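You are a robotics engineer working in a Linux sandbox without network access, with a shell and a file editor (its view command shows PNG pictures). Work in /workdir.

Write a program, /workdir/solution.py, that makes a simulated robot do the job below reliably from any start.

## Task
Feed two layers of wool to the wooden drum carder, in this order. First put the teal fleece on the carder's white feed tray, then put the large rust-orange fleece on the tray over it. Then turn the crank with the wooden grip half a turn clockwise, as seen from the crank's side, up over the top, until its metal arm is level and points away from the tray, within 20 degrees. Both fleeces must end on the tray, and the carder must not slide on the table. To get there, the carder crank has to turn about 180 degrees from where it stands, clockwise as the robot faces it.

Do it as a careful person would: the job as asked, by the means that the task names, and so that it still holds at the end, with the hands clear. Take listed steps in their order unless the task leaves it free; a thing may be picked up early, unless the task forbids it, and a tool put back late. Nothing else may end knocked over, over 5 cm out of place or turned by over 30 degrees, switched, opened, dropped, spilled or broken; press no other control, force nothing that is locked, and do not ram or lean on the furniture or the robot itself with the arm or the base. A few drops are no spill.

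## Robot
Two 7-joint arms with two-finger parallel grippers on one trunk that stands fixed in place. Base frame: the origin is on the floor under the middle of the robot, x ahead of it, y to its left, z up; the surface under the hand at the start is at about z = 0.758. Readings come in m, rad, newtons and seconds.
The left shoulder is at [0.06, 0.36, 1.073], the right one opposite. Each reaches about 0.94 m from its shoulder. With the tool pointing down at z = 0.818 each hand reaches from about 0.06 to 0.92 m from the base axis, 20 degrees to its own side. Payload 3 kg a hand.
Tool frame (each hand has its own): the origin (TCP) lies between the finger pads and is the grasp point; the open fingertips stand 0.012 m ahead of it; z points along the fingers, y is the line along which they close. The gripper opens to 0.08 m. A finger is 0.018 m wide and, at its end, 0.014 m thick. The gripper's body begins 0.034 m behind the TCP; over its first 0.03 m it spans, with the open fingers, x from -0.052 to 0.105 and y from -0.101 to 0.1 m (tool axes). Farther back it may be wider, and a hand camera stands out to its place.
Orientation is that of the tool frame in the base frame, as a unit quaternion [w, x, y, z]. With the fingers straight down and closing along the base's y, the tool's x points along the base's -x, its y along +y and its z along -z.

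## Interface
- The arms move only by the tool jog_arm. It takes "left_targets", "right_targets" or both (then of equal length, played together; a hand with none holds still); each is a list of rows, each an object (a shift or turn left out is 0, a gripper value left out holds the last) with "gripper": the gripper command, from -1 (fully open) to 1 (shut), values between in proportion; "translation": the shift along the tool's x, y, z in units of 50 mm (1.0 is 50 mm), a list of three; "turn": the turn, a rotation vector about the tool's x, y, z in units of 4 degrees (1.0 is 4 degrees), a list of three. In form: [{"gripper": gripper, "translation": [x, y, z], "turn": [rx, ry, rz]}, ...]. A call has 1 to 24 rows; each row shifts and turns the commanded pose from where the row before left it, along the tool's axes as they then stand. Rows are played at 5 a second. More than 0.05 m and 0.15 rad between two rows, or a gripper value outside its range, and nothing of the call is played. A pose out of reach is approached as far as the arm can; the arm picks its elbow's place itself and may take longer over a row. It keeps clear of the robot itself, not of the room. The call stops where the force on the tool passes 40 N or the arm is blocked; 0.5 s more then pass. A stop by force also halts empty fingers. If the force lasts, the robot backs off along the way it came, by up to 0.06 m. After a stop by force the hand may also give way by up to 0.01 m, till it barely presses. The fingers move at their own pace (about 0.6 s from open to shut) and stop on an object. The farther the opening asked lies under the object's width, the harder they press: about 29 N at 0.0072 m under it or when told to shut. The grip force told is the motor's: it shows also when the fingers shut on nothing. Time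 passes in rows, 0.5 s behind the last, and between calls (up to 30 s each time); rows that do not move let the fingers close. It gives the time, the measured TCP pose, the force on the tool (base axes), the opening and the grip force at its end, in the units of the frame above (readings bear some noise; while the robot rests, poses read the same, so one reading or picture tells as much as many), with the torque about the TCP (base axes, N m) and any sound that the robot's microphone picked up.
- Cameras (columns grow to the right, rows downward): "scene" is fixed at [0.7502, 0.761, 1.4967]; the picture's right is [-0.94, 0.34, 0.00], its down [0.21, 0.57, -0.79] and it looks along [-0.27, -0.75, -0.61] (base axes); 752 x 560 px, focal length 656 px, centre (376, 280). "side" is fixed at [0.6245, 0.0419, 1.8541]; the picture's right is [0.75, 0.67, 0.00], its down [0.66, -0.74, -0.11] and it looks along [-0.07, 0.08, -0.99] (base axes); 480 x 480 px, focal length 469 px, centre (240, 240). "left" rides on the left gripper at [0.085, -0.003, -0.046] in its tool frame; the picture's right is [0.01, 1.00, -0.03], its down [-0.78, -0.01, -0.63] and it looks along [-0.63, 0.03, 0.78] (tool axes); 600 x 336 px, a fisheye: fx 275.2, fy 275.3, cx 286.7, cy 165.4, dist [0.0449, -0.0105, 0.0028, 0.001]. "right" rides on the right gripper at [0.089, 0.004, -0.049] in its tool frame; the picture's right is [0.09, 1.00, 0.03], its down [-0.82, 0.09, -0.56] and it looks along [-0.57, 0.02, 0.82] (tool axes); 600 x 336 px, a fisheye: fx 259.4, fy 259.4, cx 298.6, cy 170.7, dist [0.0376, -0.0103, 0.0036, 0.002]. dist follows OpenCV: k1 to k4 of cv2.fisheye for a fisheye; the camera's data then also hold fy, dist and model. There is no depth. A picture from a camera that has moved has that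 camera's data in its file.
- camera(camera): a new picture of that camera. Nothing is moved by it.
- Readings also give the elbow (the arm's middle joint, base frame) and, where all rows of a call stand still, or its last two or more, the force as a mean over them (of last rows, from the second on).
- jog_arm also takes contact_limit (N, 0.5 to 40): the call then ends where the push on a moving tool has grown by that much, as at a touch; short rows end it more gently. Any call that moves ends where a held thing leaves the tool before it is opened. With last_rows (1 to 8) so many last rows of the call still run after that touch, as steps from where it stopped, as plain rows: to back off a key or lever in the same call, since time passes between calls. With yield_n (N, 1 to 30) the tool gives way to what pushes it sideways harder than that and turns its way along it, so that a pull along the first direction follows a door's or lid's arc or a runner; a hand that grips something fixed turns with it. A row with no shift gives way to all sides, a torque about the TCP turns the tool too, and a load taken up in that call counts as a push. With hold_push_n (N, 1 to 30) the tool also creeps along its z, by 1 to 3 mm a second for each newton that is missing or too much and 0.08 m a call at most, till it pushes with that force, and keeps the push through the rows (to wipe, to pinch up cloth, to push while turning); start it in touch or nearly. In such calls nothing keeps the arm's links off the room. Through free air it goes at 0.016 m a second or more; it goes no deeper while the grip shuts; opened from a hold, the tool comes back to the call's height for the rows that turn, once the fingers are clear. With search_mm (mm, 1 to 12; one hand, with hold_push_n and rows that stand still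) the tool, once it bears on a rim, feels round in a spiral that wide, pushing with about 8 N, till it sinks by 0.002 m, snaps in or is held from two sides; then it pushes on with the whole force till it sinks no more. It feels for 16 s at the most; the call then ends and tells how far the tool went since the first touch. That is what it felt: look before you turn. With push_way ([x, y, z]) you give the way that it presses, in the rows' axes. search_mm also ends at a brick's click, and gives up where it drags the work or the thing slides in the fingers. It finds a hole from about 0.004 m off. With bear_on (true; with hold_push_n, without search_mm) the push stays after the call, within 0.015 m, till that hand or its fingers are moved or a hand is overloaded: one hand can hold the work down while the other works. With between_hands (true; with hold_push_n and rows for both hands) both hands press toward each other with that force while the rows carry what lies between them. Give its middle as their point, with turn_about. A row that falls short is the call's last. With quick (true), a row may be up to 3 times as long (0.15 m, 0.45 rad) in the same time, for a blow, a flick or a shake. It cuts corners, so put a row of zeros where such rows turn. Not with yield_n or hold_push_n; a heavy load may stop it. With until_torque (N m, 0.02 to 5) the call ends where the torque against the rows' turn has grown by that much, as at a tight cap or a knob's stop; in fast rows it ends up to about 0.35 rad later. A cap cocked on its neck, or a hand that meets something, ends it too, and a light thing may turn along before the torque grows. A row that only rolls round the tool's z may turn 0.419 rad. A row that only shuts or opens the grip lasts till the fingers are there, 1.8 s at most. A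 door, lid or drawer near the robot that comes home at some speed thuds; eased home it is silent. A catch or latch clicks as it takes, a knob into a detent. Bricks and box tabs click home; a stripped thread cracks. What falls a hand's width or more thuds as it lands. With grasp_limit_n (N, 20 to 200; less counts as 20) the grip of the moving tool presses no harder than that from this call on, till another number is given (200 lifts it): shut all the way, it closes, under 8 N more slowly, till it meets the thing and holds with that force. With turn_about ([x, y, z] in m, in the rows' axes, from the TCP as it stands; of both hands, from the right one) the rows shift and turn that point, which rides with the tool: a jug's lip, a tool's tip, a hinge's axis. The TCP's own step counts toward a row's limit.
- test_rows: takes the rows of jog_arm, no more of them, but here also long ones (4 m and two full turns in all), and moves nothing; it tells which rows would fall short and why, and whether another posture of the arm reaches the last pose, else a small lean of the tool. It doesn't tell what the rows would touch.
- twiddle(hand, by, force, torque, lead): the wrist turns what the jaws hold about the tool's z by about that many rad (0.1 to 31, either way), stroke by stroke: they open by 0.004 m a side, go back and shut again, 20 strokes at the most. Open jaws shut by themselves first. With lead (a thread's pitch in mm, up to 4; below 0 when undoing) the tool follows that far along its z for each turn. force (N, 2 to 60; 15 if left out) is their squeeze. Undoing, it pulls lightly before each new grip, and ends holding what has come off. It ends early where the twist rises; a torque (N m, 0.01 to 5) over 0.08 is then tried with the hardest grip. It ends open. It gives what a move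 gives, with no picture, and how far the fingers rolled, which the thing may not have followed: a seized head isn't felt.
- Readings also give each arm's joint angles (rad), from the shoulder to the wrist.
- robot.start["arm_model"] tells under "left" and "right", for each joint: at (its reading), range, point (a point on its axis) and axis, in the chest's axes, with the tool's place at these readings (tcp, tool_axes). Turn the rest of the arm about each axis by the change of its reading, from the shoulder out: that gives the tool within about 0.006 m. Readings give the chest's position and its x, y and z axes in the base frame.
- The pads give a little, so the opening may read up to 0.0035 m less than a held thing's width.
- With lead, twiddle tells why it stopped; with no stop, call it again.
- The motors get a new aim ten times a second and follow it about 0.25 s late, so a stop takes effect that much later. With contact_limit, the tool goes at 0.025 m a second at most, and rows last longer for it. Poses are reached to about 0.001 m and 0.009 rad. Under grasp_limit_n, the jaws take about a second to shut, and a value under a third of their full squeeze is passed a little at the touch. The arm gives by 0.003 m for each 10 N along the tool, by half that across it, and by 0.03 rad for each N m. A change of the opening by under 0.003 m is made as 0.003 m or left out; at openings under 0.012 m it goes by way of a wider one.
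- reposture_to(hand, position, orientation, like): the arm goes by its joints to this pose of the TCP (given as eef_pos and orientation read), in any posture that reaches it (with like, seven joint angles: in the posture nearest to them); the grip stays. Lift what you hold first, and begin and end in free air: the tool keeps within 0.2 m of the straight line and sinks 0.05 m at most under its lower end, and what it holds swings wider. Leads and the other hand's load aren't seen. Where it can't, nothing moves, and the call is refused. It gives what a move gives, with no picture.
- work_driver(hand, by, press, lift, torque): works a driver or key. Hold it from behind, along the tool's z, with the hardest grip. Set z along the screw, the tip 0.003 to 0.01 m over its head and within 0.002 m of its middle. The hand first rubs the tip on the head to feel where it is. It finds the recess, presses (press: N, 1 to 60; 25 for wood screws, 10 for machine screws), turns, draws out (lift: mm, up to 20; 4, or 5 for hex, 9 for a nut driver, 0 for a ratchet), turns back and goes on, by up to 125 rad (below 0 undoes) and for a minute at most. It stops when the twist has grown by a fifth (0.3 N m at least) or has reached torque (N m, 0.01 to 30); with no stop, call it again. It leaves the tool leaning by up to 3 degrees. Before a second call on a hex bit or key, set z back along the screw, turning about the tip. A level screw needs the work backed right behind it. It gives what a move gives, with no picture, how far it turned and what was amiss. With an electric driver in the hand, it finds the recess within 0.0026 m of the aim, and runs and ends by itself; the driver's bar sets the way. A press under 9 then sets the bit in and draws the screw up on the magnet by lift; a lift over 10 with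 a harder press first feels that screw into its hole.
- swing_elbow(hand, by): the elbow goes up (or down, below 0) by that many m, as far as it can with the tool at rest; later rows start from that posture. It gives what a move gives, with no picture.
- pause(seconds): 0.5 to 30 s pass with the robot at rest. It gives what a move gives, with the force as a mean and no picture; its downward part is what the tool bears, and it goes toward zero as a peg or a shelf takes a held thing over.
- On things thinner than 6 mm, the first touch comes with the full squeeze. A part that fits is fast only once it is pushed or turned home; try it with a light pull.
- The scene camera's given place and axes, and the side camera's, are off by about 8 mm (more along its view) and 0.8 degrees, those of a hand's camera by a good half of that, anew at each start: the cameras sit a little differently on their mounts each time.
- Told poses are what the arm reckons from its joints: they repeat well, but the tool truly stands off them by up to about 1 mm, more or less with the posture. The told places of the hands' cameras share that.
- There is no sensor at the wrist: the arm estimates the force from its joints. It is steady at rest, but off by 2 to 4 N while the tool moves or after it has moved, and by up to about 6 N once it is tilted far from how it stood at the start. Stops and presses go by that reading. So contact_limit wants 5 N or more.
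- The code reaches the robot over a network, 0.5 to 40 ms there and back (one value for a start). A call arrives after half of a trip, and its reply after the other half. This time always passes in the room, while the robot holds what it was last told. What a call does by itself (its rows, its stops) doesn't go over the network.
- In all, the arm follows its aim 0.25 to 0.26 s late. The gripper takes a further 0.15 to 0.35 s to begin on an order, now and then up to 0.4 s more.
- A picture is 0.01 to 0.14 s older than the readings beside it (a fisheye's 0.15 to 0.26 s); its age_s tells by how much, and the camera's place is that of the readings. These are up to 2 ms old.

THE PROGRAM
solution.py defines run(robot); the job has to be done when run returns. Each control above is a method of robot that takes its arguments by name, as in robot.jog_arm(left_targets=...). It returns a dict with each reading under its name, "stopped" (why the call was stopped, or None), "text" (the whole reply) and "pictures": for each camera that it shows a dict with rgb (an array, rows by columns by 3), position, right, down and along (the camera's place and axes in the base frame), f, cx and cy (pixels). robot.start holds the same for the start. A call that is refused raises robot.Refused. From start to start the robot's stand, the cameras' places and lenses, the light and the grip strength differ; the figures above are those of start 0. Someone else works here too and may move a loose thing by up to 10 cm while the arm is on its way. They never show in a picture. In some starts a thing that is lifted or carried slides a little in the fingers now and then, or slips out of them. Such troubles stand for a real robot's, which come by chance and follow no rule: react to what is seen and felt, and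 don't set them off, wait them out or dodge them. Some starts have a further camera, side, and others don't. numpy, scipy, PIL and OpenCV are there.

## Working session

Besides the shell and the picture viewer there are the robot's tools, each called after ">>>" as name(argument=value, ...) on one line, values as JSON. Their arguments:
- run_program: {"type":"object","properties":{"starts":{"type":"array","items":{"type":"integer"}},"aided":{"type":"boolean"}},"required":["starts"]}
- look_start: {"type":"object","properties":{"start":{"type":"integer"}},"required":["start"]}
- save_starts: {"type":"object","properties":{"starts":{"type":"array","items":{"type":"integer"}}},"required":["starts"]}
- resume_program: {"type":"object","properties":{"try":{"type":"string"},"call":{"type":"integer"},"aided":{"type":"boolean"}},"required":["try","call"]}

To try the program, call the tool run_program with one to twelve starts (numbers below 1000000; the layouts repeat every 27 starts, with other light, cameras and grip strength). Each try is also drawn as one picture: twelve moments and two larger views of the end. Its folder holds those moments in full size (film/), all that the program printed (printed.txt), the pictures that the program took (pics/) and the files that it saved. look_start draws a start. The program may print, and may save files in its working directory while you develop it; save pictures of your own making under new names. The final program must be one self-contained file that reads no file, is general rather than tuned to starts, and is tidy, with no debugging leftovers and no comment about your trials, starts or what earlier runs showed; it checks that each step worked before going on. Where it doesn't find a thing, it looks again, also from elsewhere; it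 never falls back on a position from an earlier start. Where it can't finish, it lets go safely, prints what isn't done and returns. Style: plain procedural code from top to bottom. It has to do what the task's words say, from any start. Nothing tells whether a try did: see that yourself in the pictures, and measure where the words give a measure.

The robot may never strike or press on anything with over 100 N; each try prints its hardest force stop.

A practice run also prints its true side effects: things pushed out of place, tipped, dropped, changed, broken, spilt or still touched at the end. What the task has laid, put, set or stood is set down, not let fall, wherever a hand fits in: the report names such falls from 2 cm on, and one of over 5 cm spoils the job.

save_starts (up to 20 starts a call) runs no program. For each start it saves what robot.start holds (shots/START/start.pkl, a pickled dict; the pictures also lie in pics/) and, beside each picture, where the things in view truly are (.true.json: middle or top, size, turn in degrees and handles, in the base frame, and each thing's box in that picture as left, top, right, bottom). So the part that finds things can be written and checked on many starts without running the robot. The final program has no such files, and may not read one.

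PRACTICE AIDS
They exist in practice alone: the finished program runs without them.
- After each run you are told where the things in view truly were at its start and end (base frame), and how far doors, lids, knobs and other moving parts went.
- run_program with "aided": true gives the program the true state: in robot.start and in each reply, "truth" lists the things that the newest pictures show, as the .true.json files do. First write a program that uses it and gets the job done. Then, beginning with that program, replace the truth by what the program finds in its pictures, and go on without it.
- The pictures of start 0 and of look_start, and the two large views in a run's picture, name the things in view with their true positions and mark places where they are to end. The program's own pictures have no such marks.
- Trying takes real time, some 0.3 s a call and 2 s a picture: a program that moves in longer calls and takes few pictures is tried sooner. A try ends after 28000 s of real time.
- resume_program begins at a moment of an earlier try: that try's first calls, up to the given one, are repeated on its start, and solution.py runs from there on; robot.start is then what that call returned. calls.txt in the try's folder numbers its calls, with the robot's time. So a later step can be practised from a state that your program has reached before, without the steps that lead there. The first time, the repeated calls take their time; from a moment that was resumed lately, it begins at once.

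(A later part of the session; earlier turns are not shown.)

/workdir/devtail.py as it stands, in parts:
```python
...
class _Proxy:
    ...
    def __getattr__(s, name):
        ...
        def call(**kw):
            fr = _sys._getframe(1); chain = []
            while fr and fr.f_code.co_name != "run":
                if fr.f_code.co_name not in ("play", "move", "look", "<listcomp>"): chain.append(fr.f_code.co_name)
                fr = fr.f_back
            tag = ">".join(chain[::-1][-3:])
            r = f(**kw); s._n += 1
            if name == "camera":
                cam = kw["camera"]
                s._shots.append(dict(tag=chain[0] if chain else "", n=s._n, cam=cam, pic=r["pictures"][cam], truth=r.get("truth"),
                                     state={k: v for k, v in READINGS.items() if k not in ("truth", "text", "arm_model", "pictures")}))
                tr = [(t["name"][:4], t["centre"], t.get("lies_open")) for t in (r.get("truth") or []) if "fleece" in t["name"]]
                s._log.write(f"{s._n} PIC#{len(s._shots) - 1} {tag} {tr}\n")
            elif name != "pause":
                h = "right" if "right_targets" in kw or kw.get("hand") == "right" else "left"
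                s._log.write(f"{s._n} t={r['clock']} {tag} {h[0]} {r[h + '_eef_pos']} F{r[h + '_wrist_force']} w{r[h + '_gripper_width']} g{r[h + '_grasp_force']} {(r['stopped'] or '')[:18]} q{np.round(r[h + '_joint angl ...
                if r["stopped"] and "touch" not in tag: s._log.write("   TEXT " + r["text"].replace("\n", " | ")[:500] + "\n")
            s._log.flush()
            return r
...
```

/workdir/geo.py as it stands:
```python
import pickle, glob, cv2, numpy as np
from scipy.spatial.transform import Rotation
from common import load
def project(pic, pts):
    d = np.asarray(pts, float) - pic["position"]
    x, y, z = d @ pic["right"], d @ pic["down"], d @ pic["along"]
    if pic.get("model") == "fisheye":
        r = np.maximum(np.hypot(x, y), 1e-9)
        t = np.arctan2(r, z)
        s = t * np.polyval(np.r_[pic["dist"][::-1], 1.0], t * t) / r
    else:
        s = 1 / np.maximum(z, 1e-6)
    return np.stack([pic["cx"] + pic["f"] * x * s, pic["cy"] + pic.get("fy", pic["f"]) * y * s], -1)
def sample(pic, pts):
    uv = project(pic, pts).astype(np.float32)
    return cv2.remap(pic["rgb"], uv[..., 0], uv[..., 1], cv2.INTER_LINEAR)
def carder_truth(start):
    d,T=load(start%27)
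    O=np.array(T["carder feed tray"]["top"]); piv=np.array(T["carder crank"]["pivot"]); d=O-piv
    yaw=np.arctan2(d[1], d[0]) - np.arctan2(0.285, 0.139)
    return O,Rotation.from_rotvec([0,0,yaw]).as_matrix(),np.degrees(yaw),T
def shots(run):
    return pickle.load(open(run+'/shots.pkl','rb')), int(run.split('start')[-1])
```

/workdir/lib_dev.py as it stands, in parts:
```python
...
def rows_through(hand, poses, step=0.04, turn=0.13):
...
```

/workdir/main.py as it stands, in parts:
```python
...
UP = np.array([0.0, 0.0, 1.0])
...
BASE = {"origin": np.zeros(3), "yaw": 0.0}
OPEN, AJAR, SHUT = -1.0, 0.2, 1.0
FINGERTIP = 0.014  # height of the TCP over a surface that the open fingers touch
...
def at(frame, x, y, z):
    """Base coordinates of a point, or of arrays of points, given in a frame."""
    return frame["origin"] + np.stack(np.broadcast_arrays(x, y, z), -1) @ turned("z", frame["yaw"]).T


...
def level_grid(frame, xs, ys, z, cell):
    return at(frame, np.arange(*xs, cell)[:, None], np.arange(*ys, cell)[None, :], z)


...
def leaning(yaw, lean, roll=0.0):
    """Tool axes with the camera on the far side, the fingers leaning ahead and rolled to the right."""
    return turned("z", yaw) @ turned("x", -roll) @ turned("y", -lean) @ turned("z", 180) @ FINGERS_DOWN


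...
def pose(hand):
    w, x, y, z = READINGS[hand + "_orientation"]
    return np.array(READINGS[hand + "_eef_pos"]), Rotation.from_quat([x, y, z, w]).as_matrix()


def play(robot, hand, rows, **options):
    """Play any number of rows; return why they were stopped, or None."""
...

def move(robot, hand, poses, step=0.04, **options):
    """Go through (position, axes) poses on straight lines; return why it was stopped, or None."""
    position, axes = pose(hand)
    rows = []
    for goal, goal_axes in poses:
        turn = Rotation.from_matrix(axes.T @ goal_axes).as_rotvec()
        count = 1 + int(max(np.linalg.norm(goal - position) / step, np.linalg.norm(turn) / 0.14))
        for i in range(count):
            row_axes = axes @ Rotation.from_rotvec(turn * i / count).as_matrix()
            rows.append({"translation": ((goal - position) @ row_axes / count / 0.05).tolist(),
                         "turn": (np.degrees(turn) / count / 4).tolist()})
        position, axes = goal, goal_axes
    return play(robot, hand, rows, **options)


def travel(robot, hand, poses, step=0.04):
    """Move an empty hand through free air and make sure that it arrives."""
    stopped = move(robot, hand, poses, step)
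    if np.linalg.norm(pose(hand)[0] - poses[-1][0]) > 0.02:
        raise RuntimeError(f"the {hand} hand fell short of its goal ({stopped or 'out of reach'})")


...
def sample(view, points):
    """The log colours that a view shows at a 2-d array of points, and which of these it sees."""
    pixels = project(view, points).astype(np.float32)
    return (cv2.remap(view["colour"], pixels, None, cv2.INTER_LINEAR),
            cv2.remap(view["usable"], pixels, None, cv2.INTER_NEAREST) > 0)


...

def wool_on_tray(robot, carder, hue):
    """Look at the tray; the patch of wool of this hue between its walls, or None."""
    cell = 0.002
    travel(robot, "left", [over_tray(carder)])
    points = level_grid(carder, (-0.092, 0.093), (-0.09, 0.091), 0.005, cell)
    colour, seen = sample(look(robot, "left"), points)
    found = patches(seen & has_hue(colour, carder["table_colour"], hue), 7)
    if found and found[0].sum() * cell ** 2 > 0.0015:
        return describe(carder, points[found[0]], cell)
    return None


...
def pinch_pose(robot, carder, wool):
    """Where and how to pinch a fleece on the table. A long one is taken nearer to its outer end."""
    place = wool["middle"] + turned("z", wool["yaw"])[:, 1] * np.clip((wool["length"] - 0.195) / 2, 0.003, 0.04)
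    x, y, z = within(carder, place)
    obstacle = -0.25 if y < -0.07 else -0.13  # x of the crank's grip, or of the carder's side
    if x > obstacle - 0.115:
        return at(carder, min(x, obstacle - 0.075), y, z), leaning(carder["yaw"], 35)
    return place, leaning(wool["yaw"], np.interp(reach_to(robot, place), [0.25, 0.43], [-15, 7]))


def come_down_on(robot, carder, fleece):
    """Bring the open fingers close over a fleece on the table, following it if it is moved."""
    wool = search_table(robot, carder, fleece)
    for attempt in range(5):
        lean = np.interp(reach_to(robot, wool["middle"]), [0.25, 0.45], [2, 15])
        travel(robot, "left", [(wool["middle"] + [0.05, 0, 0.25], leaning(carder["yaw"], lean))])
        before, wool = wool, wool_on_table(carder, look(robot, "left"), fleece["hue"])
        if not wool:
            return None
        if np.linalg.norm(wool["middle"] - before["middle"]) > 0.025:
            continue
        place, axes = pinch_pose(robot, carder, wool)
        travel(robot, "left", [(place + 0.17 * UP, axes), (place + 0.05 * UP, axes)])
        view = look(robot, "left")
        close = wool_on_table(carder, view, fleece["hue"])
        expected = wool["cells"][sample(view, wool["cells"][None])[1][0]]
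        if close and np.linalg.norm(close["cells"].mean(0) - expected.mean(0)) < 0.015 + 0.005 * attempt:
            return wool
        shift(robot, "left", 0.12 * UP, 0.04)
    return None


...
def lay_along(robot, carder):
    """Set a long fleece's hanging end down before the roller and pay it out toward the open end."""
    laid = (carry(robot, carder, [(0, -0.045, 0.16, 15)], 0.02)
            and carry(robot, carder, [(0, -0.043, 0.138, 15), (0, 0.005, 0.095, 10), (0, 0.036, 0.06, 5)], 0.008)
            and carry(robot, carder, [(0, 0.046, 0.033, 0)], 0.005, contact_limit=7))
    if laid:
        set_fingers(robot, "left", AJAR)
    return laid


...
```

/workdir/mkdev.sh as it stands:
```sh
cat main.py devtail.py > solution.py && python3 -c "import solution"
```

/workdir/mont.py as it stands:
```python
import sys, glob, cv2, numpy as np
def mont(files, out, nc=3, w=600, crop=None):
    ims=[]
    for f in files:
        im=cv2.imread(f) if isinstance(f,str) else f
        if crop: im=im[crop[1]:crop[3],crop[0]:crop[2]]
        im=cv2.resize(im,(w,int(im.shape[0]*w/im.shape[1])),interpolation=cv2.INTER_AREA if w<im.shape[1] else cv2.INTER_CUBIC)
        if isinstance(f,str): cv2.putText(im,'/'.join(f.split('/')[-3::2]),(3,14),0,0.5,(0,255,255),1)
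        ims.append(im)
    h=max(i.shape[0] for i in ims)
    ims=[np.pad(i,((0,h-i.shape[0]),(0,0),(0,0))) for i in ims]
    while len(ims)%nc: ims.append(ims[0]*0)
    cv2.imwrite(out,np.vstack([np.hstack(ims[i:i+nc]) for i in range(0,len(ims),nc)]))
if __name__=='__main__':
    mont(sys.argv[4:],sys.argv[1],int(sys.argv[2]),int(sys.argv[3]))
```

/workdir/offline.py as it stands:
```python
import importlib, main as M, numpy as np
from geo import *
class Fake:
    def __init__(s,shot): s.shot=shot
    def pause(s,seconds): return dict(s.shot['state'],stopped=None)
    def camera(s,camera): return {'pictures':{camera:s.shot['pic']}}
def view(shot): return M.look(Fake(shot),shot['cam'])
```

```bash
cd /workdir && cat > trays.py <<'E'
import sys
from offline import *
from mont import mont
ims=[]
nc=int(sys.argv[1]); sel=sys.argv[2]
for run in sys.argv[3:]:
    S,st=shots(run)
    O,C,yaw,T=carder_truth(st); c=dict(origin=O,yaw=yaw+0.17)
    K=[s for s in S if s['tag']=='wool_on_tray']
    for s in eval('K['+sel+']'):
        im=np.ascontiguousarray(sample(s['pic'],M.level_grid(c,(-0.13,0.13),(-0.13,0.15),0.005,0.001))[...,::-1]); cv2.rectangle(im,(45,35),(215,225),(0,255,0),1); cv2.putText(im,str(st),(3,18),0,0.6,(0,255,255),2); ims.append(im)
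mont(ims,'v/a.png',nc,min(280,1700//nc))
E
python3 trays.py 6 0:2 runs/011*; grep -v "PIC\|swing_crank " runs/011_start67/log.txt | sed 's/t=[0-9.]* //; s/[a-z_]*>\([a-z_]*>\)/\1/; s/, /,/g' | awk '{print $1,$2,$4,$5,$NF}' | head -46; grep -h "feel_tray>touch" runs/011*/log.txt | cut -c1-100
```

```text
1 park>travel [0.3802,-0.6192,1.1498] F[0.0,-0.2,0.1] q[-0.2,-0.5,-0.4,2.3,-0.2,1.3,-0.5]
2 find_carder>travel [0.5506,0.1198,1.2202] F[1.5,1.3,-0.3] q[0.2,-0.1,0.2,1.7,0.0,1.4,-1.1]
3 find_carder>travel [0.6199,0.0608,1.25] F[0.3,1.2,-0.8] q[0.3,-0.1,0.2,1.9,-0.5,0.8,-2.3]
6 find_carder>travel [0.7131,0.1951,1.0564] F[0.3,0.0,-1.2] q[0.2,0.2,0.1,2.0,-0.3,0.6,-2.5]
9 find_carder>travel [0.7253,0.0918,1.0585] F[-0.8,0.3,-0.1] q[0.3,0.4,0.2,1.8,-0.4,0.7,-2.4]
12 feel_tray>travel [0.7425,0.1313,0.9094] F[0.0,1.2,0.0] q[0.1,0.7,0.2,1.6,-0.2,0.8,-2.6]
13 feel_tray>touch_down [0.7429,0.1305,0.864] F[-0.4,-0.7,0.4] q[0.2,0.7,0.2,1.6,-0.2,0.8,-2.6]
14 feel_tray>shift [0.7425,0.1313,1.0131] F[0.0,1.2,-2.3] q[0.1,0.5,0.2,1.5,-0.2,1.0,-2.6]
15 search_table>travel [0.4251,0.0794,1.1313] F[0.6,1.2,-0.6] q[0.3,-0.5,0.4,2.4,-0.1,0.9,-2.4]
18 come_down_on>travel [0.4052,-0.0549,1.0063] F[0.6,0.8,-2.4] q[0.3,-0.0,0.6,2.3,-0.3,0.7,-1.9]
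21 come_down_on>travel [0.3541,-0.0516,0.8064] F[-0.8,0.2,0.1] q[0.5,0.4,0.4,2.4,-0.7,0.4,-1.6]
24 pinch_up>touch_down [0.3543,-0.0509,0.7688] F[-0.8,1.3,3.1] q[0.5,0.5,0.4,2.3,-0.8,0.4,-1.5]
25 pinch_up>set_fingers [0.3545,-0.0515,0.7682] F[0.4,1.9,5.4] q[0.5,0.5,0.3,2.3,-0.8,0.4,-1.5]
26 bring_from_table>shift [0.354,-0.0511,0.9468] F[-0.8,1.5,-1.1] q[0.3,0.0,0.7,2.4,-0.2,0.7,-2.0]
27 bring_from_table>carry [0.7419,0.1258,0.9993] F[-0.2,1.0,0.5] q[0.0,0.5,0.4,1.6,-0.1,0.9,-2.7]
28 lay_flat>carry [0.7426,0.1234,0.9112] F[-0.6,0.7,-0.8] q[0.1,0.7,0.3,1.6,-0.3,0.9,-2.6]
29 lay_flat>touch_down [0.7428,0.1222,0.8688] F[0.7,1.2,1.2] q[0.1,0.7,0.3,1.6,-0.3,0.8,-2.6]
30 lay_flat>shift [0.7416,0.1237,0.8703] F[0.1,1.0,-1.5] q[0.1,0.7,0.3,1.6,-0.3,0.8,-2.6]
31 lay_flat>set_fingers [0.7415,0.1232,0.8707] F[-0.3,1.3,-1.2] q[0.1,0.7,0.3,1.6,-0.3,0.8,-2.6]
32 let_go>shift [0.742,0.1234,1.048] F[0.7,0.3,-2.2] q[0.1,0.5,0.3,1.4,-0.2,1.1,-2.6]
33 let_go>set_fingers [0.7419,0.1233,1.0476] F[0.3,0.0,-2.0] q[0.1,0.5,0.3,1.4,-0.2,1.1,-2.6]
34 wool_on_tray>travel [0.723,0.1208,1.0499] F[-0.6,0.5,-1.2] q[0.1,0.3,0.3,1.8,-0.5,0.6,-2.4]
37 search_table>travel [0.4254,0.0818,1.1312] F[0.2,1.8,-1.6] q[0.3,-0.5,0.4,2.4,-0.1,0.9,-2.4]
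40 come_down_on>travel [0.387,0.2105,1.0057] F[-0.2,0.9,-0.6] q[0.3,-0.6,0.1,2.8,0.0,0.8,-2.6]
43 come_down_on>travel [0.3366,0.2399,0.806] F[-1.1,1.9,-0.4] q[0.4,0.0,-0.0,2.9,0.2,0.3,-2.9]
46 pinch_up>touch_down [0.3371,0.2396,0.7692] F[1.5,-0.5,3.0] q[0.4,0.2,0.0,2.9,0.3,0.2,-3.0]
47 pinch_up>set_fingers [0.337,0.2388,0.7688] F[2.2,0.8,4.7] q[0.4,0.2,0.1,2.9,0.3,0.2,-3.0]
48 bring_from_table>shift [0.3392,0.2396,1.0179] F[-0.5,0.2,-0.1] q[0.4,-0.6,-0.0,2.8,0.1,1.1,-2.7]
49 bring_from_table>carry [0.7425,0.1238,1.0693] F[-1.1,0.1,-0.9] q[0.3,0.5,0.0,1.5,0.1,1.1,-2.8]
50 lay_along>carry [0.7466,0.057,1.0111] F[0.8,0.7,-1.7] q[0.3,0.6,0.1,1.5,0.2,0.9,-2.8]
51 lay_along>carry [0.7417,0.1373,0.9093] F[-0.8,1.4,0.6] q[0.3,0.6,0.0,1.6,0.0,0.8,-2.8]
52 lay_along>carry [0.7416,0.1478,0.8832] F[-1.1,-0.5,0.9] q[0.3,0.7,-0.0,1.6,-0.0,0.8,-2.7]
53 lay_along>set_fingers [0.7417,0.1478,0.8833] F[-1.0,0.2,0.7] q[0.3,0.7,-0.0,1.6,-0.0,0.8,-2.7]
54 let_go>shift [0.7409,0.1481,1.0477] F[0.4,1.0,-1.9] q[0.3,0.5,-0.0,1.5,-0.0,1.1,-2.8]
55 let_go>set_fingers [0.7409,0.1482,1.0478] F[0.6,0.9,-1.9] q[0.3,0.5,-0.0,1.5,-0.0,1.1,-2.8]
56 wool_on_tray>travel [0.7233,0.121,1.0501] F[-0.1,0.9,0.2] q[0.4,0.3,-0.1,1.8,-0.3,0.6,-2.5]
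59 park>travel [0.549,0.4495,1.1491] F[-1.5,-0.3,-0.7] q[0.2,-0.3,-0.4,2.2,-0.1,1.0,-3.2]
60 find_crank>travel [0.6023,-0.3137,1.0617] F[-0.7,1.1,-0.3] q[0.1,0.1,-0.0,2.0,0.0,1.2,0.0]
63 find_crank>travel [0.5951,-0.1938,1.0596] F[-0.3,-2.0,0.9] q[0.2,0.1,0.1,1.9,0.0,1.2,0.2]
66 find_crank>travel [0.5868,-0.074,1.0591] F[0.7,-1.1,0.1] q[0.3,0.2,0.2,1.8,0.0,1.3,0.4]
69 swing_crank>travel [0.5523,-0.1055,0.9237] F[-1.3,0.0,1.1] q[0.3,0.2,0.2,2.2,-0.1,0.7,0.5]
70 swing_crank>touch_down [0.5531,-0.1052,0.8834] F[-1.1,-0.3,1.2] q[0.3,0.3,0.2,2.2,-0.1,0.6,0.5]
71 swing_crank>set_fingers [0.5532,-0.1052,0.8834] F[-1.1,-0.4,1.2] q[0.3,0.3,0.2,2.2,-0.1,0.6,0.5]
72 swing_crank>set_fingers [0.5533,-0.1063,0.8829] F[-0.7,-2.7,1.3] q[0.3,0.3,0.1,2.2,-0.1,0.6,0.5]
92 let_go>set_fingers [0.5635,-0.2765,0.8818] F[-0.2,-1.0,0.0] q[0.1,0.2,0.0,2.4,-0.0,0.6,0.1]
93 let_go>shift [0.5629,-0.2769,1.0487] F[-0.3,-0.1,-1.4] q[0.1,-0.1,0.0,2.2,-0.0,1.0,0.1]
13 t=18.5 find_carder>feel_tray>touch_down l [0.7748, -0.0896, 0.8794] F[-0.4, 0.9, 1.9] w0.08 g0.1 
13 t=20.4 find_carder>feel_tray>touch_down l [0.8613, 0.0815, 0.8684] F[0.0, -1.2, 0.9] w0.08 g0.0 s
13 t=22.7 find_carder>feel_tray>touch_down l [0.7429, 0.1305, 0.864] F[-0.4, -0.7, 0.4] w0.08 g0.0 s
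13 t=19.4 find_carder>feel_tray>touch_down l [0.8007, 0.0502, 0.8821] F[-0.1, -0.4, 0.8] w0.0801 g0.
13 t=21.6 find_carder>feel_tray>touch_down l [0.7817, 0.1942, 0.8714] F[-0.3, -0.4, 0.4] w0.08 g0.1 
13 t=23.3 find_carder>feel_tray>touch_down l [0.8178, 0.2538, 0.8694] F[1.2, -1.3, 2.4] w0.08 g0.1 s
```

View /workdir/v/a.png

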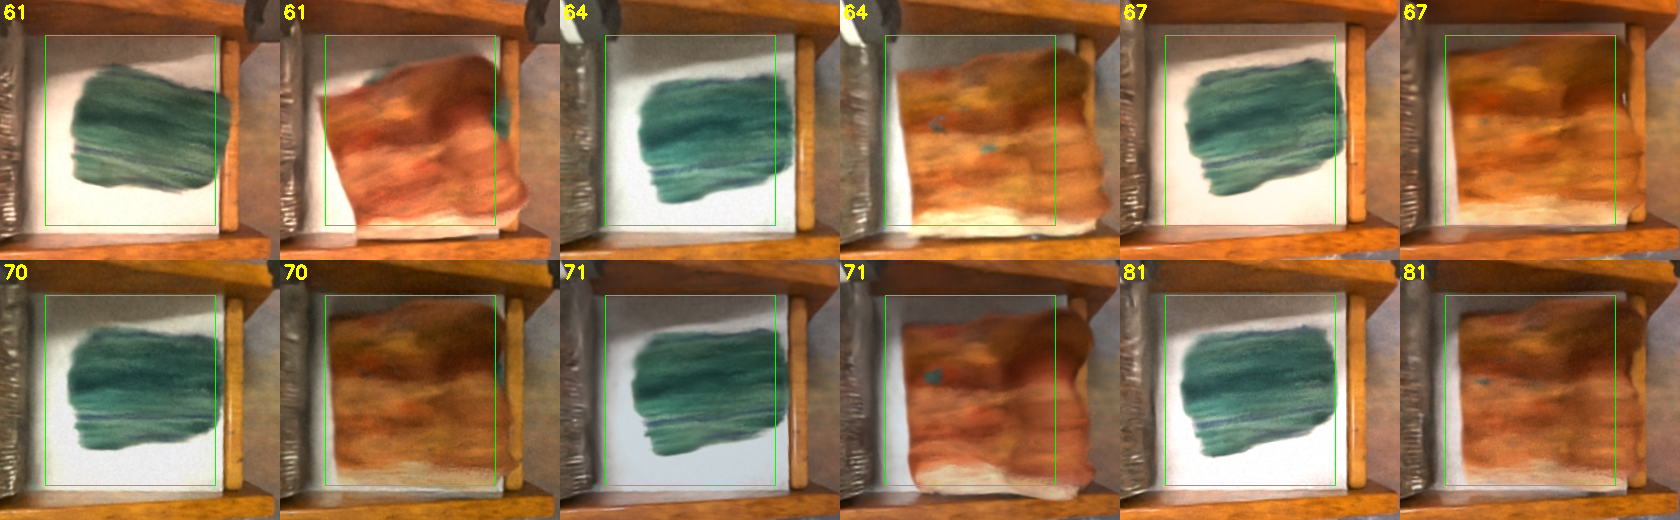

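```bash
cd /workdir && python3 - <<'E'
s=open('main.py').read()
def rep(a,b):
    global s
    assert a in s,a
    s=s.replace(a,b)
rep(s[s.index('def move('):s.index('def travel(')],'''def rows_through(hand, poses, step, turn_step=0.14):
    """Rows that lead a hand through (position, axes) poses on straight lines."""
    position, axes = pose(hand)
    rows = []
    for goal, goal_axes in poses:
        turn = Rotation.from_matrix(axes.T @ goal_axes).as_rotvec()
        count = 1 + int(max(np.linalg.norm(goal - position) / step, np.linalg.norm(turn) / turn_step))
        for i in range(count):
            row_axes = axes @ Rotation.from_rotvec(turn * i / count).as_matrix()
            rows.append({"translation": ((goal - position) @ row_axes / count / 0.05).tolist(),
                         "turn": (np.degrees(turn) / count / 4).tolist()})
        position, axes = goal, goal_axes
    return rows


def in_reach(robot, poses):
    return "fall short" not in robot.test_rows(left_targets=rows_through("left", poses, np.inf, np.inf))["text"]


def move(robot, hand, poses, step=0.04, **options):
    return play(robot, hand, rows_through(hand, poses, step), **options)


''')
rep(s[s.index('    if x > obstacle - 0.115:'):s.index('def come_down_on')],'''    if x > obstacle - 0.115:  # lean the hand back from it, so that the camera stays clear
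        choices = [(at(carder, min(x, obstacle - room), y, z), leaning(carder["yaw"], lean))
                   for room, lean in ((0.075, 35), (0.095, 20), (0.115, 0))]
    else:  # wool hangs straight if the hand leans here as it will over the tray
        choices = [(place, leaning(wool["yaw"], lean)) for lean in np.arange(carder["lean"], -21, -5)]
    for place, axes in choices:
        way = [(place + height * UP, axes) for height in (0.17, 0.0, 0.25)]
        if in_reach(robot, way + [(at(carder, -0.1, 0, 0.2), leaning(carder["yaw"], carder["lean"]))]):
            return place, axes
    raise RuntimeError("a fleece lies out of reach")


''')
rep("OPEN, AJAR, SHUT = -1.0, 0.2, 1.0","OPEN, AJAR, SHUT = -1.0, -0.1, 1.0")
rep("(0, 0.046, 0.033, 0)","(0, 0.046, 0.031, 0)")
open('main.py','w').write(s)
s=open('devtail.py').read()
rep('''            elif name != "pause":''','''            elif name == "test_rows":
                s._log.write(f"{s._n} TEST {r['text'][:150]}\\n")
            elif name != "pause":''')
open('devtail.py','w').write(s)
E
sh mkdev.sh
```

```text
(no output)
```

>>> run_program(starts=[64,67,81,71,70,61,62,83], aided=true)

```text
start 64: the program ran to its end; ended at 161 s after 110 calls; force stops 0; side effects: none; picture: runs/012_start64/film.png
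truly, at the start (base frame, m): teal wool fleece middle [0.46, -0.095, 0.758], its own corners [[0.391, -0.021, 0.758], [0.404, -0.18, 0.758], [0.529, -0.17, 0.758], [0.516, -0.01, 0.758]], 100% lying open; carder feed tray top [0.858, 0.044, 0.853], turned -89.0 degrees; rust and gold wool fleece middle [0.457, 0.175, 0.758], its own corners [[0.362, 0.303, 0.758], [0.365, 0.045, 0.758], [0.551, 0.047, 0.758], [0.548, 0.305, 0.758]], 100% lying open; carder crank middle [0.722, -0.216, 0.89], turned to -130.0 degrees (shut 0.0, open 360.0); wooden crank grip middle [0.664, -0.158, 0.89], turned to -0.0 degrees (shut 0.0, open 360.0)
truly, at the end (base frame, m): teal wool fleece middle [0.854, 0.064, 0.857], its own corners [[0.78, 0.133, 0.856], [0.803, -0.024, 0.856], [0.926, -0.007, 0.856], [0.904, 0.152, 0.857]], 100% lying open; carder feed tray top [0.858, 0.044, 0.853], turned -89.0 degrees; rust and gold wool fleece middle [0.86, 0.071, 0.869], its own corners [[0.765, 0.092, 0.86], [0.77, -0.035, 0.856], [0.955, -0.03, 0.856], [0.948, 0.075, 0.856]], 69% lying open; carder crank middle [0.722, -0.268, 0.889], turned to 51.4 degrees (shut 0.0, open 360.0)
truly, parts that move: carder crank turns from 0 (shut) to 360 (open) degrees: -130 at the start, -130 to 51.4 on the way, 51.4 at the end; wooden crank grip turns from 0 (shut) to 360 (open) degrees: -0 at the start, -180.1 to 0.7 on the way, -180.1 at the end; small carding roller turns from 0 (shut) to 360 (open) degrees: 34.9 at the start, -13.8 to 34.9 on the way, -13.8 at the end; carding drum turns from 0 (shut) to 360 (open) degrees: -130 at the start, -130 to 51.4 on the way, 51.4 at the end; idler pulley turns from 0 (shut) to 360 (open) degrees: 124.7 at the start, -49.3 to 124.7 on the way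, -49.3 at the end
Both fleeces are on the tray and the crank has made half a turn.
clock 161.1 calls 110 pics 18

start 67: the program ran to its end; ended at 161 s after 110 calls; force stops 0; side effects: none; picture: runs/012_start67/film.png
truly, at the start (base frame, m): teal wool fleece middle [0.358, -0.053, 0.755], its own corners [[0.286, 0.018, 0.755], [0.307, -0.141, 0.755], [0.431, -0.124, 0.755], [0.41, 0.034, 0.755]], 100% lying open; carder feed tray top [0.75, 0.105, 0.851], turned -87.0 degrees; rust and gold wool fleece middle [0.342, 0.216, 0.755], its own corners [[0.242, 0.34, 0.755], [0.257, 0.082, 0.755], [0.443, 0.093, 0.755], [0.428, 0.351, 0.755]], 100% lying open; carder crank middle [0.626, -0.162, 0.887], turned to -130.0 degrees (shut 0.0, open 360.0); wooden crank grip middle [0.565, -0.106, 0.887], turned to -0.0 degrees (shut 0.0, open 360.0); carding drum middle [0.767, -0.178, 0.887], turned to -130.0 degrees (shut 0.0, open 360.0); small carding roller middle [0.799, -0.022, 0.898], turned to 34.9 degrees (shut 0.0, open 360.0); drum carder middle [0.768, -0.039, 0.87], turned -87.0 degrees; idler pulley middle [0.912, -0.265, 0.887], turned to 124.7 degrees (shut 0.0, open 360.0); white packing brush middle [0.706, -0.411, 0.779], turned -15.0 degrees
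truly, at the end (base frame, m): teal wool fleece middle [0.752, 0.121, 0.854], its own corners [[0.675, 0.185, 0.854], [0.71, 0.029, 0.853], [0.831, 0.058, 0.853], [0.796, 0.213, 0.854]], 100% lying open; carder feed tray top [0.75, 0.105, 0.851], turned -87.0 degrees; rust and gold wool fleece middle [0.741, 0.122, 0.869], its own corners [[0.651, 0.116, 0.854], [0.662, 0.022, 0.854], [0.847, 0.041, 0.856], [0.82, 0.143, 0.859]], 61% lying open; carder crank middle [0.629, -0.213, 0.887], turned to 51.0 degrees (shut 0.0, open 360.0); plum wool fleece middle [0.759, 0.452, 0.755], its own corners [[0.699, 0.533, 0.755], [0.694, 0.373, 0.755], [0.819, 0.37, 0.755], [0.824, 0.53, 0.755]], 100% lying open
truly, parts that move: carder crank turns from 0 (shut) to 360 (open) degrees: -130 at the start, -130 to 51 on the way, 51 at the end; wooden crank grip turns from 0 (shut) to 360 (open) degrees: -0 at the start, -176.8 to 3.4 on the way, -176.8 at the end; carding drum turns from 0 (shut) to 360 (open) degrees: -130 at the start, -130 to 51 on the way, 51 at the end; small carding roller turns from 0 (shut) to 360 (open) degrees: 34.9 at the start, -13.7 to 34.9 on the way, -13.7 at the end; idler pulley turns from 0 (shut) to 360 (open) degrees: 124.7 at the start, -48.9 to 124.7 on the way, -48.9 at the end
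Both fleeces are on the tray and the crank has made half a turn.
clock 160.7 calls 110 pics 18

start 81: the program ran to its end; ended at 159 s after 110 calls; force stops 0; side effects: none; picture: runs/012_start81/film.png
truly, at the start (base frame, m): teal wool fleece middle [0.438, 0.047, 0.761], its own corners [[0.363, 0.115, 0.761], [0.391, -0.043, 0.761], [0.514, -0.02, 0.761], [0.486, 0.137, 0.761]], 100% lying open; carder feed tray top [0.821, 0.225, 0.856], turned -84.0 degrees; rust and gold wool fleece middle [0.409, 0.316, 0.761], its own corners [[0.303, 0.434, 0.761], [0.331, 0.177, 0.761], [0.516, 0.198, 0.761], [0.488, 0.454, 0.761]], 100% lying open; carder crank middle [0.711, -0.048, 0.893], turned to -130.0 degrees (shut 0.0, open 360.0); wooden crank grip middle [0.648, 0.005, 0.893], turned to -0.0 degrees (shut 0.0, open 360.0); carding drum middle [0.853, -0.057, 0.892], turned to -130.0 degrees (shut 0.0, open 360.0)
truly, at the end (base frame, m): teal wool fleece middle [0.818, 0.234, 0.859], its own corners [[0.743, 0.303, 0.859], [0.769, 0.145, 0.859], [0.892, 0.165, 0.859], [0.867, 0.322, 0.86]], 100% lying open; carder feed tray top [0.822, 0.225, 0.856], turned -84.0 degrees; rust and gold wool fleece middle [0.816, 0.238, 0.873], its own corners [[0.724, 0.218, 0.859], [0.733, 0.14, 0.859], [0.917, 0.157, 0.861], [0.906, 0.225, 0.86]], 61% lying open; carder crank middle [0.716, -0.099, 0.893], turned to 50.3 degrees (shut 0.0, open 360.0)
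truly, parts that move: carder crank turns from 0 (shut) to 360 (open) degrees: -130 at the start, -130 to 50.3 on the way, 50.3 at the end; wooden crank grip turns from 0 (shut) to 360 (open) degrees: -0 at the start, -175.5 to 4.4 on the way, -175.4 at the end; carding drum turns from 0 (shut) to 360 (open) degrees: -130 at the start, -130 to 50.3 on the way, 50.3 at the end; small carding roller turns from 0 (shut) to 360 (open) degrees: 34.9 at the start, -13.5 to 34.9 on the way, -13.5 at the end; belt tension pulley turns from 0 (shut) to 360 (open) degrees: 185.2 at the start, -71.7 to 185.2 on the way, -71.7 at the end; idler pulley turns from 0 (shut) to 360 (open) degrees: 124.7 at the start, -48.3 to 124.7 on the way, -48.3 at the end
Both fleeces are on the tray and the crank has made half a turn.
clock 158.6 calls 110 pics 18

start 71: the program ran to its end; ended at 159 s after 110 calls; force stops 0; side effects: none; picture: runs/012_start71/film.png
truly, at the start (base frame, m): teal wool fleece middle [0.397, -0.013, 0.762], its own corners [[0.322, 0.055, 0.762], [0.349, -0.102, 0.762], [0.472, -0.081, 0.762], [0.445, 0.077, 0.762]], 100% lying open; carder feed tray top [0.782, 0.162, 0.858], turned -84.0 degrees; rust and gold wool fleece middle [0.37, 0.256, 0.762], its own corners [[0.265, 0.375, 0.762], [0.291, 0.118, 0.762], [0.476, 0.137, 0.762], [0.45, 0.393, 0.762]], 100% lying open; carder crank middle [0.669, -0.11, 0.895], turned to -130.0 degrees (shut 0.0, open 360.0); wooden crank grip middle [0.606, -0.057, 0.895], turned to -0.0 degrees (shut 0.0, open 360.0); carding drum middle [0.811, -0.121, 0.894], turned to -130.0 degrees (shut 0.0, open 360.0); small carding roller middle [0.836, 0.037, 0.905], turned to 34.9 degrees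 (shut 0.0, open 360.0); drum carder middle [0.806, 0.018, 0.877], turned -84.0 degrees; idler pulley middle [0.959, -0.201, 0.895], turned to 124.7 degrees (shut 0.0, open 360.0)
truly, at the end (base frame, m): teal wool fleece middle [0.778, 0.178, 0.861], its own corners [[0.702, 0.244, 0.861], [0.732, 0.088, 0.861], [0.854, 0.111, 0.861], [0.824, 0.267, 0.861]], 100% lying open; carder feed tray top [0.782, 0.162, 0.858], turned -84.0 degrees; rust and gold wool fleece middle [0.775, 0.184, 0.877], its own corners [[0.691, 0.205, 0.866], [0.695, 0.082, 0.861], [0.879, 0.107, 0.862], [0.858, 0.185, 0.864]], 59% lying open; carder crank middle [0.674, -0.162, 0.895], turned to 50.1 degrees (shut 0.0, open 360.0)
truly, parts that move: carder crank turns from 0 (shut) to 360 (open) degrees: -130 at the start, -130 to 50.1 on the way, 50.1 at the end; wooden crank grip turns from 0 (shut) to 360 (open) degrees: -0 at the start, -179.7 to 0.1 on the way, -179.7 at the end; carding drum turns from 0 (shut) to 360 (open) degrees: -130 at the start, -130 to 50.1 on the way, 50.1 at the end; small carding roller turns from 0 (shut) to 360 (open) degrees: 34.9 at the start, -13.4 to 34.9 on the way, -13.4 at the end; idler pulley turns from 0 (shut) to 360 (open) degrees: 124.7 at the start, -48 to 124.7 on the way, -48 at the end
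Both fleeces are on the tray and the crank has made half a turn.
clock 158.5 calls 110 pics 18

start 70: the program ran to its end; ended at 154 s after 110 calls; force stops 0; side effects: none; picture: runs/012_start70/film.png
truly, at the start (base frame, m): teal wool fleece middle [0.403, -0.126, 0.772], its own corners [[0.332, -0.053, 0.772], [0.349, -0.212, 0.772], [0.473, -0.199, 0.772], [0.457, -0.04, 0.772]], 100% lying open; carder feed tray top [0.798, 0.022, 0.868], turned -88.0 degrees; rust and gold wool fleece middle [0.394, 0.144, 0.772], its own corners [[0.297, 0.27, 0.772], [0.305, 0.012, 0.772], [0.491, 0.018, 0.772], [0.482, 0.276, 0.772]], 100% lying open; carder crank middle [0.667, -0.242, 0.905], turned to -130.0 degrees (shut 0.0, open 360.0); wooden crank grip middle [0.608, -0.184, 0.905], turned to -0.0 degrees (shut 0.0, open 360.0); carding drum middle [0.808, -0.262, 0.904], turned to -130.0 degrees (shut 0.0, open 360.0); small carding roller middle [0.844, -0.106, 0.915], turned to 34.9 degrees (shut 0.0, open 360.0); drum carder middle [0.813, -0.123, 0.887], turned -88.0 degrees
truly, at the end (base frame, m): teal wool fleece middle [0.795, 0.038, 0.871], its own corners [[0.724, 0.11, 0.871], [0.743, -0.048, 0.871], [0.866, -0.035, 0.871], [0.848, 0.124, 0.872]], 100% lying open; carder feed tray top [0.798, 0.022, 0.868], turned -88.0 degrees; rust and gold wool fleece middle [0.795, 0.033, 0.884], its own corners [[0.701, 0.016, 0.871], [0.711, -0.066, 0.871], [0.895, -0.05, 0.871], [0.886, 0.021, 0.871]], 63% lying open; carder crank middle [0.669, -0.293, 0.905], turned to 49.8 degrees (shut 0.0, open 360.0); wooden crank grip middle [0.614, -0.354, 0.905], turned to -172.7 degrees (shut 0.0, open 360.0)
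truly, parts that move: carder crank turns from 0 (shut) to 360 (open) degrees: -130 at the start, -131.3 to 49.8 on the way, 49.8 at the end; wooden crank grip turns from 0 (shut) to 360 (open) degrees: -0 at the start, -172.7 to 8.8 on the way, -172.7 at the end; carding drum turns from 0 (shut) to 360 (open) degrees: -130 at the start, -131.3 to 49.8 on the way, 49.8 at the end; small carding roller turns from 0 (shut) to 360 (open) degrees: 34.9 at the start, -13.4 to 35.2 on the way, -13.4 at the end; idler pulley turns from 0 (shut) to 360 (open) degrees: 124.7 at the start, -47.8 to 125.9 on the way, -47.8 at the end
Both fleeces are on the tray and the crank has made half a turn.
clock 153.5 calls 110 pics 18

start 61: the program ran to its end; ended at 153 s after 109 calls; force stops 0; side effects: none; picture: runs/012_start61/film.png
truly, at the start (base frame, m): teal wool fleece middle [0.358, -0.209, 0.768], its own corners [[0.297, -0.127, 0.768], [0.293, -0.287, 0.768], [0.418, -0.29, 0.768], [0.422, -0.13, 0.768]], 100% lying open; carder feed tray top [0.769, -0.112, 0.864], turned -95.0 degrees; rust and gold wool fleece middle [0.383, 0.06, 0.768], its own corners [[0.303, 0.197, 0.768], [0.278, -0.06, 0.768], [0.464, -0.077, 0.768], [0.488, 0.18, 0.768]], 100% lying open; carder crank middle [0.605, -0.357, 0.9], turned to -130.0 degrees (shut 0.0, open 360.0); wooden crank grip middle [0.554, -0.293, 0.9], turned to -0.0 degrees (shut 0.0, open 360.0); carding drum middle [0.743, -0.395, 0.9], turned to -130.0 degrees (shut 0.0, open 360.0)
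truly, at the end (base frame, m): teal wool fleece middle [0.768, -0.092, 0.867], its own corners [[0.704, -0.014, 0.866], [0.708, -0.173, 0.866], [0.832, -0.171, 0.866], [0.829, -0.011, 0.867]], 100% lying open; carder feed tray top [0.769, -0.112, 0.864], turned -95.0 degrees; rust and gold wool fleece middle [0.767, -0.094, 0.879], its own corners [[0.718, -0.099, 0.872], [0.692, -0.19, 0.866], [0.863, -0.152, 0.866], [0.857, -0.111, 0.866]], 57% lying open; carder crank middle [0.6, -0.408, 0.9], turned to 50.8 degrees (shut 0.0, open 360.0); wooden crank grip middle [0.538, -0.462, 0.899], turned to -179.5 degrees (shut 0.0, open 360.0); doffer pin middle [0.599, -0.794, 0.774], turned -1.0 degrees
truly, parts that move: carder crank turns from 0 (shut) to 360 (open) degrees: -130 at the start, -130 to 50.8 on the way, 50.8 at the end; wooden crank grip turns from 0 (shut) to 360 (open) degrees: -0 at the start, -179.5 to 0.5 on the way, -179.5 at the end; carding drum turns from 0 (shut) to 360 (open) degrees: -130 at the start, -130 to 50.8 on the way, 50.8 at the end; small carding roller turns from 0 (shut) to 360 (open) degrees: 34.9 at the start, -13.6 to 34.9 on the way, -13.6 at the end; belt tension pulley turns from 0 (shut) to 360 (open) degrees: 185.2 at the start, -72.3 to 185.2 on the way, -72.3 at the end; idler pulley turns from 0 (shut) to 360 (open) degrees: 124.7 at the start, -48.7 to 124.7 on the way, -48.7 at the end
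Both fleeces are on the tray and the crank has made half a turn.
clock 153.2 calls 109 pics 18

start 62: the program ran to its end; ended at 150 s after 110 calls; force stops 0; side effects: none; picture: runs/012_start62/film.png
truly, at the start (base frame, m): teal wool fleece middle [0.384, -0.048, 0.771], its own corners [[0.308, 0.019, 0.771], [0.337, -0.138, 0.771], [0.46, -0.116, 0.771], [0.431, 0.041, 0.771]], 100% lying open; carder feed tray top [0.767, 0.13, 0.867], turned -84.0 degrees; rust and gold wool fleece middle [0.354, 0.22, 0.771], its own corners [[0.247, 0.338, 0.771], [0.276, 0.081, 0.771], [0.461, 0.102, 0.771], [0.432, 0.358, 0.771]], 100% lying open; carder crank middle [0.657, -0.143, 0.903], turned to -130.0 degrees (shut 0.0, open 360.0); wooden crank grip middle [0.594, -0.09, 0.903], turned to -0.0 degrees (shut 0.0, open 360.0); carding drum middle [0.799, -0.152, 0.902], turned to -130.0 degrees (shut 0.0, open 360.0); small carding roller middle [0.822, 0.006, 0.914], turned to 34.9 degrees (shut 0.0, open 360.0); drum carder middle [0.793, -0.013, 0.886], turned -84.0 degrees
truly, at the end (base frame, m): teal wool fleece middle [0.763, 0.148, 0.87], its own corners [[0.684, 0.21, 0.869], [0.722, 0.055, 0.869], [0.842, 0.086, 0.869], [0.805, 0.24, 0.87]], 100% lying open; carder feed tray top [0.767, 0.13, 0.867], turned -84.0 degrees; rust and gold wool fleece middle [0.762, 0.149, 0.885], its own corners [[0.695, 0.188, 0.875], [0.689, 0.036, 0.869], [0.871, 0.067, 0.869], [0.85, 0.176, 0.869]], 65% lying open; carder crank middle [0.663, -0.195, 0.903], turned to 50.5 degrees (shut 0.0, open 360.0); plum wool fleece middle [0.758, 0.476, 0.771], its own corners [[0.694, 0.555, 0.771], [0.698, 0.395, 0.771], [0.823, 0.398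, 0.771], [0.819, 0.558, 0.771]], 100% lying open
truly, parts that move: carder crank turns from 0 (shut) to 360 (open) degrees: -130 at the start, -131.2 to 50.5 on the way, 50.5 at the end; wooden crank grip turns from 0 (shut) to 360 (open) degrees: -0 at the start, -174.2 to 7.5 on the way, -174.2 at the end; carding drum turns from 0 (shut) to 360 (open) degrees: -130 at the start, -131.2 to 50.5 on the way, 50.5 at the end; small carding roller turns from 0 (shut) to 360 (open) degrees: 34.9 at the start, -13.5 to 35.2 on the way, -13.5 at the end; belt tension pulley turns from 0 (shut) to 360 (open) degrees: 185.2 at the start, -71.9 to 186.9 on the way, -71.9 at the end; idler pulley turns from 0 (shut) to 360 (open) degrees: 124.7 at the start, -48.4 to 125.9 on the way, -48.4 at the end
Both fleeces are on the tray and the crank has made half a turn.
clock 149.8 calls 110 pics 18

start 83: the program ran to its end; ended at 158 s after 110 calls; force stops 0; side effects: none; picture: runs/012_start83/film.png
truly, at the start (base frame, m): teal wool fleece middle [0.441, -0.062, 0.758], its own corners [[0.38, 0.019, 0.758], [0.378, -0.141, 0.758], [0.503, -0.143, 0.758], [0.505, 0.017, 0.758]], 100% lying open; carder feed tray top [0.852, 0.038, 0.854], turned -95.0 degrees; rust and gold wool fleece middle [0.464, 0.207, 0.758], its own corners [[0.383, 0.343, 0.758], [0.361, 0.086, 0.758], [0.546, 0.07, 0.758], [0.568, 0.327, 0.758]], 100% lying open; carder crank middle [0.69, -0.208, 0.89], turned to -130.0 degrees (shut 0.0, open 360.0); wooden crank grip middle [0.639, -0.144, 0.89], turned to -0.0 degrees (shut 0.0, open 360.0); carding drum middle [0.828, -0.245, 0.89], turned to -130.0 degrees (shut 0.0, open 360.0); white packing brush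 middle [0.732, -0.486, 0.784], turned -14.0 degrees
truly, at the end (base frame, m): teal wool fleece middle [0.851, 0.053, 0.857], its own corners [[0.789, 0.133, 0.857], [0.789, -0.027, 0.857], [0.913, -0.027, 0.857], [0.913, 0.132, 0.857]], 100% lying open; carder feed tray top [0.852, 0.038, 0.854], turned -95.0 degrees; rust and gold wool fleece middle [0.857, 0.063, 0.869], its own corners [[0.766, 0.058, 0.859], [0.758, -0.025, 0.858], [0.943, -0.037, 0.857], [0.95, 0.047, 0.857]], 65% lying open; carder crank middle [0.686, -0.259, 0.89], turned to 50.4 degrees (shut 0.0, open 360.0)
truly, parts that move: carder crank turns from 0 (shut) to 360 (open) degrees: -130 at the start, -130 to 50.4 on the way, 50.4 at the end; wooden crank grip turns from 0 (shut) to 360 (open) degrees: -0 at the start, -174.3 to 6 on the way, -174.3 at the end; carding drum turns from 0 (shut) to 360 (open) degrees: -130 at the start, -130 to 50.4 on the way, 50.4 at the end; small carding roller turns from 0 (shut) to 360 (open) degrees: 34.9 at the start, -13.5 to 34.9 on the way, -13.5 at the end; belt tension pulley turns from 0 (shut) to 360 (open) degrees: 185.2 at the start, -71.7 to 185.2 on the way, -71.7 at the end; idler pulley turns from 0 (shut) to 360 (open) degrees: 124.7 at the start, -48.3 to 124.7 on the way, -48.3 at the end
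Both fleeces are on the tray and the crank has made half a turn.
clock 158.4 calls 110 pics 18
```

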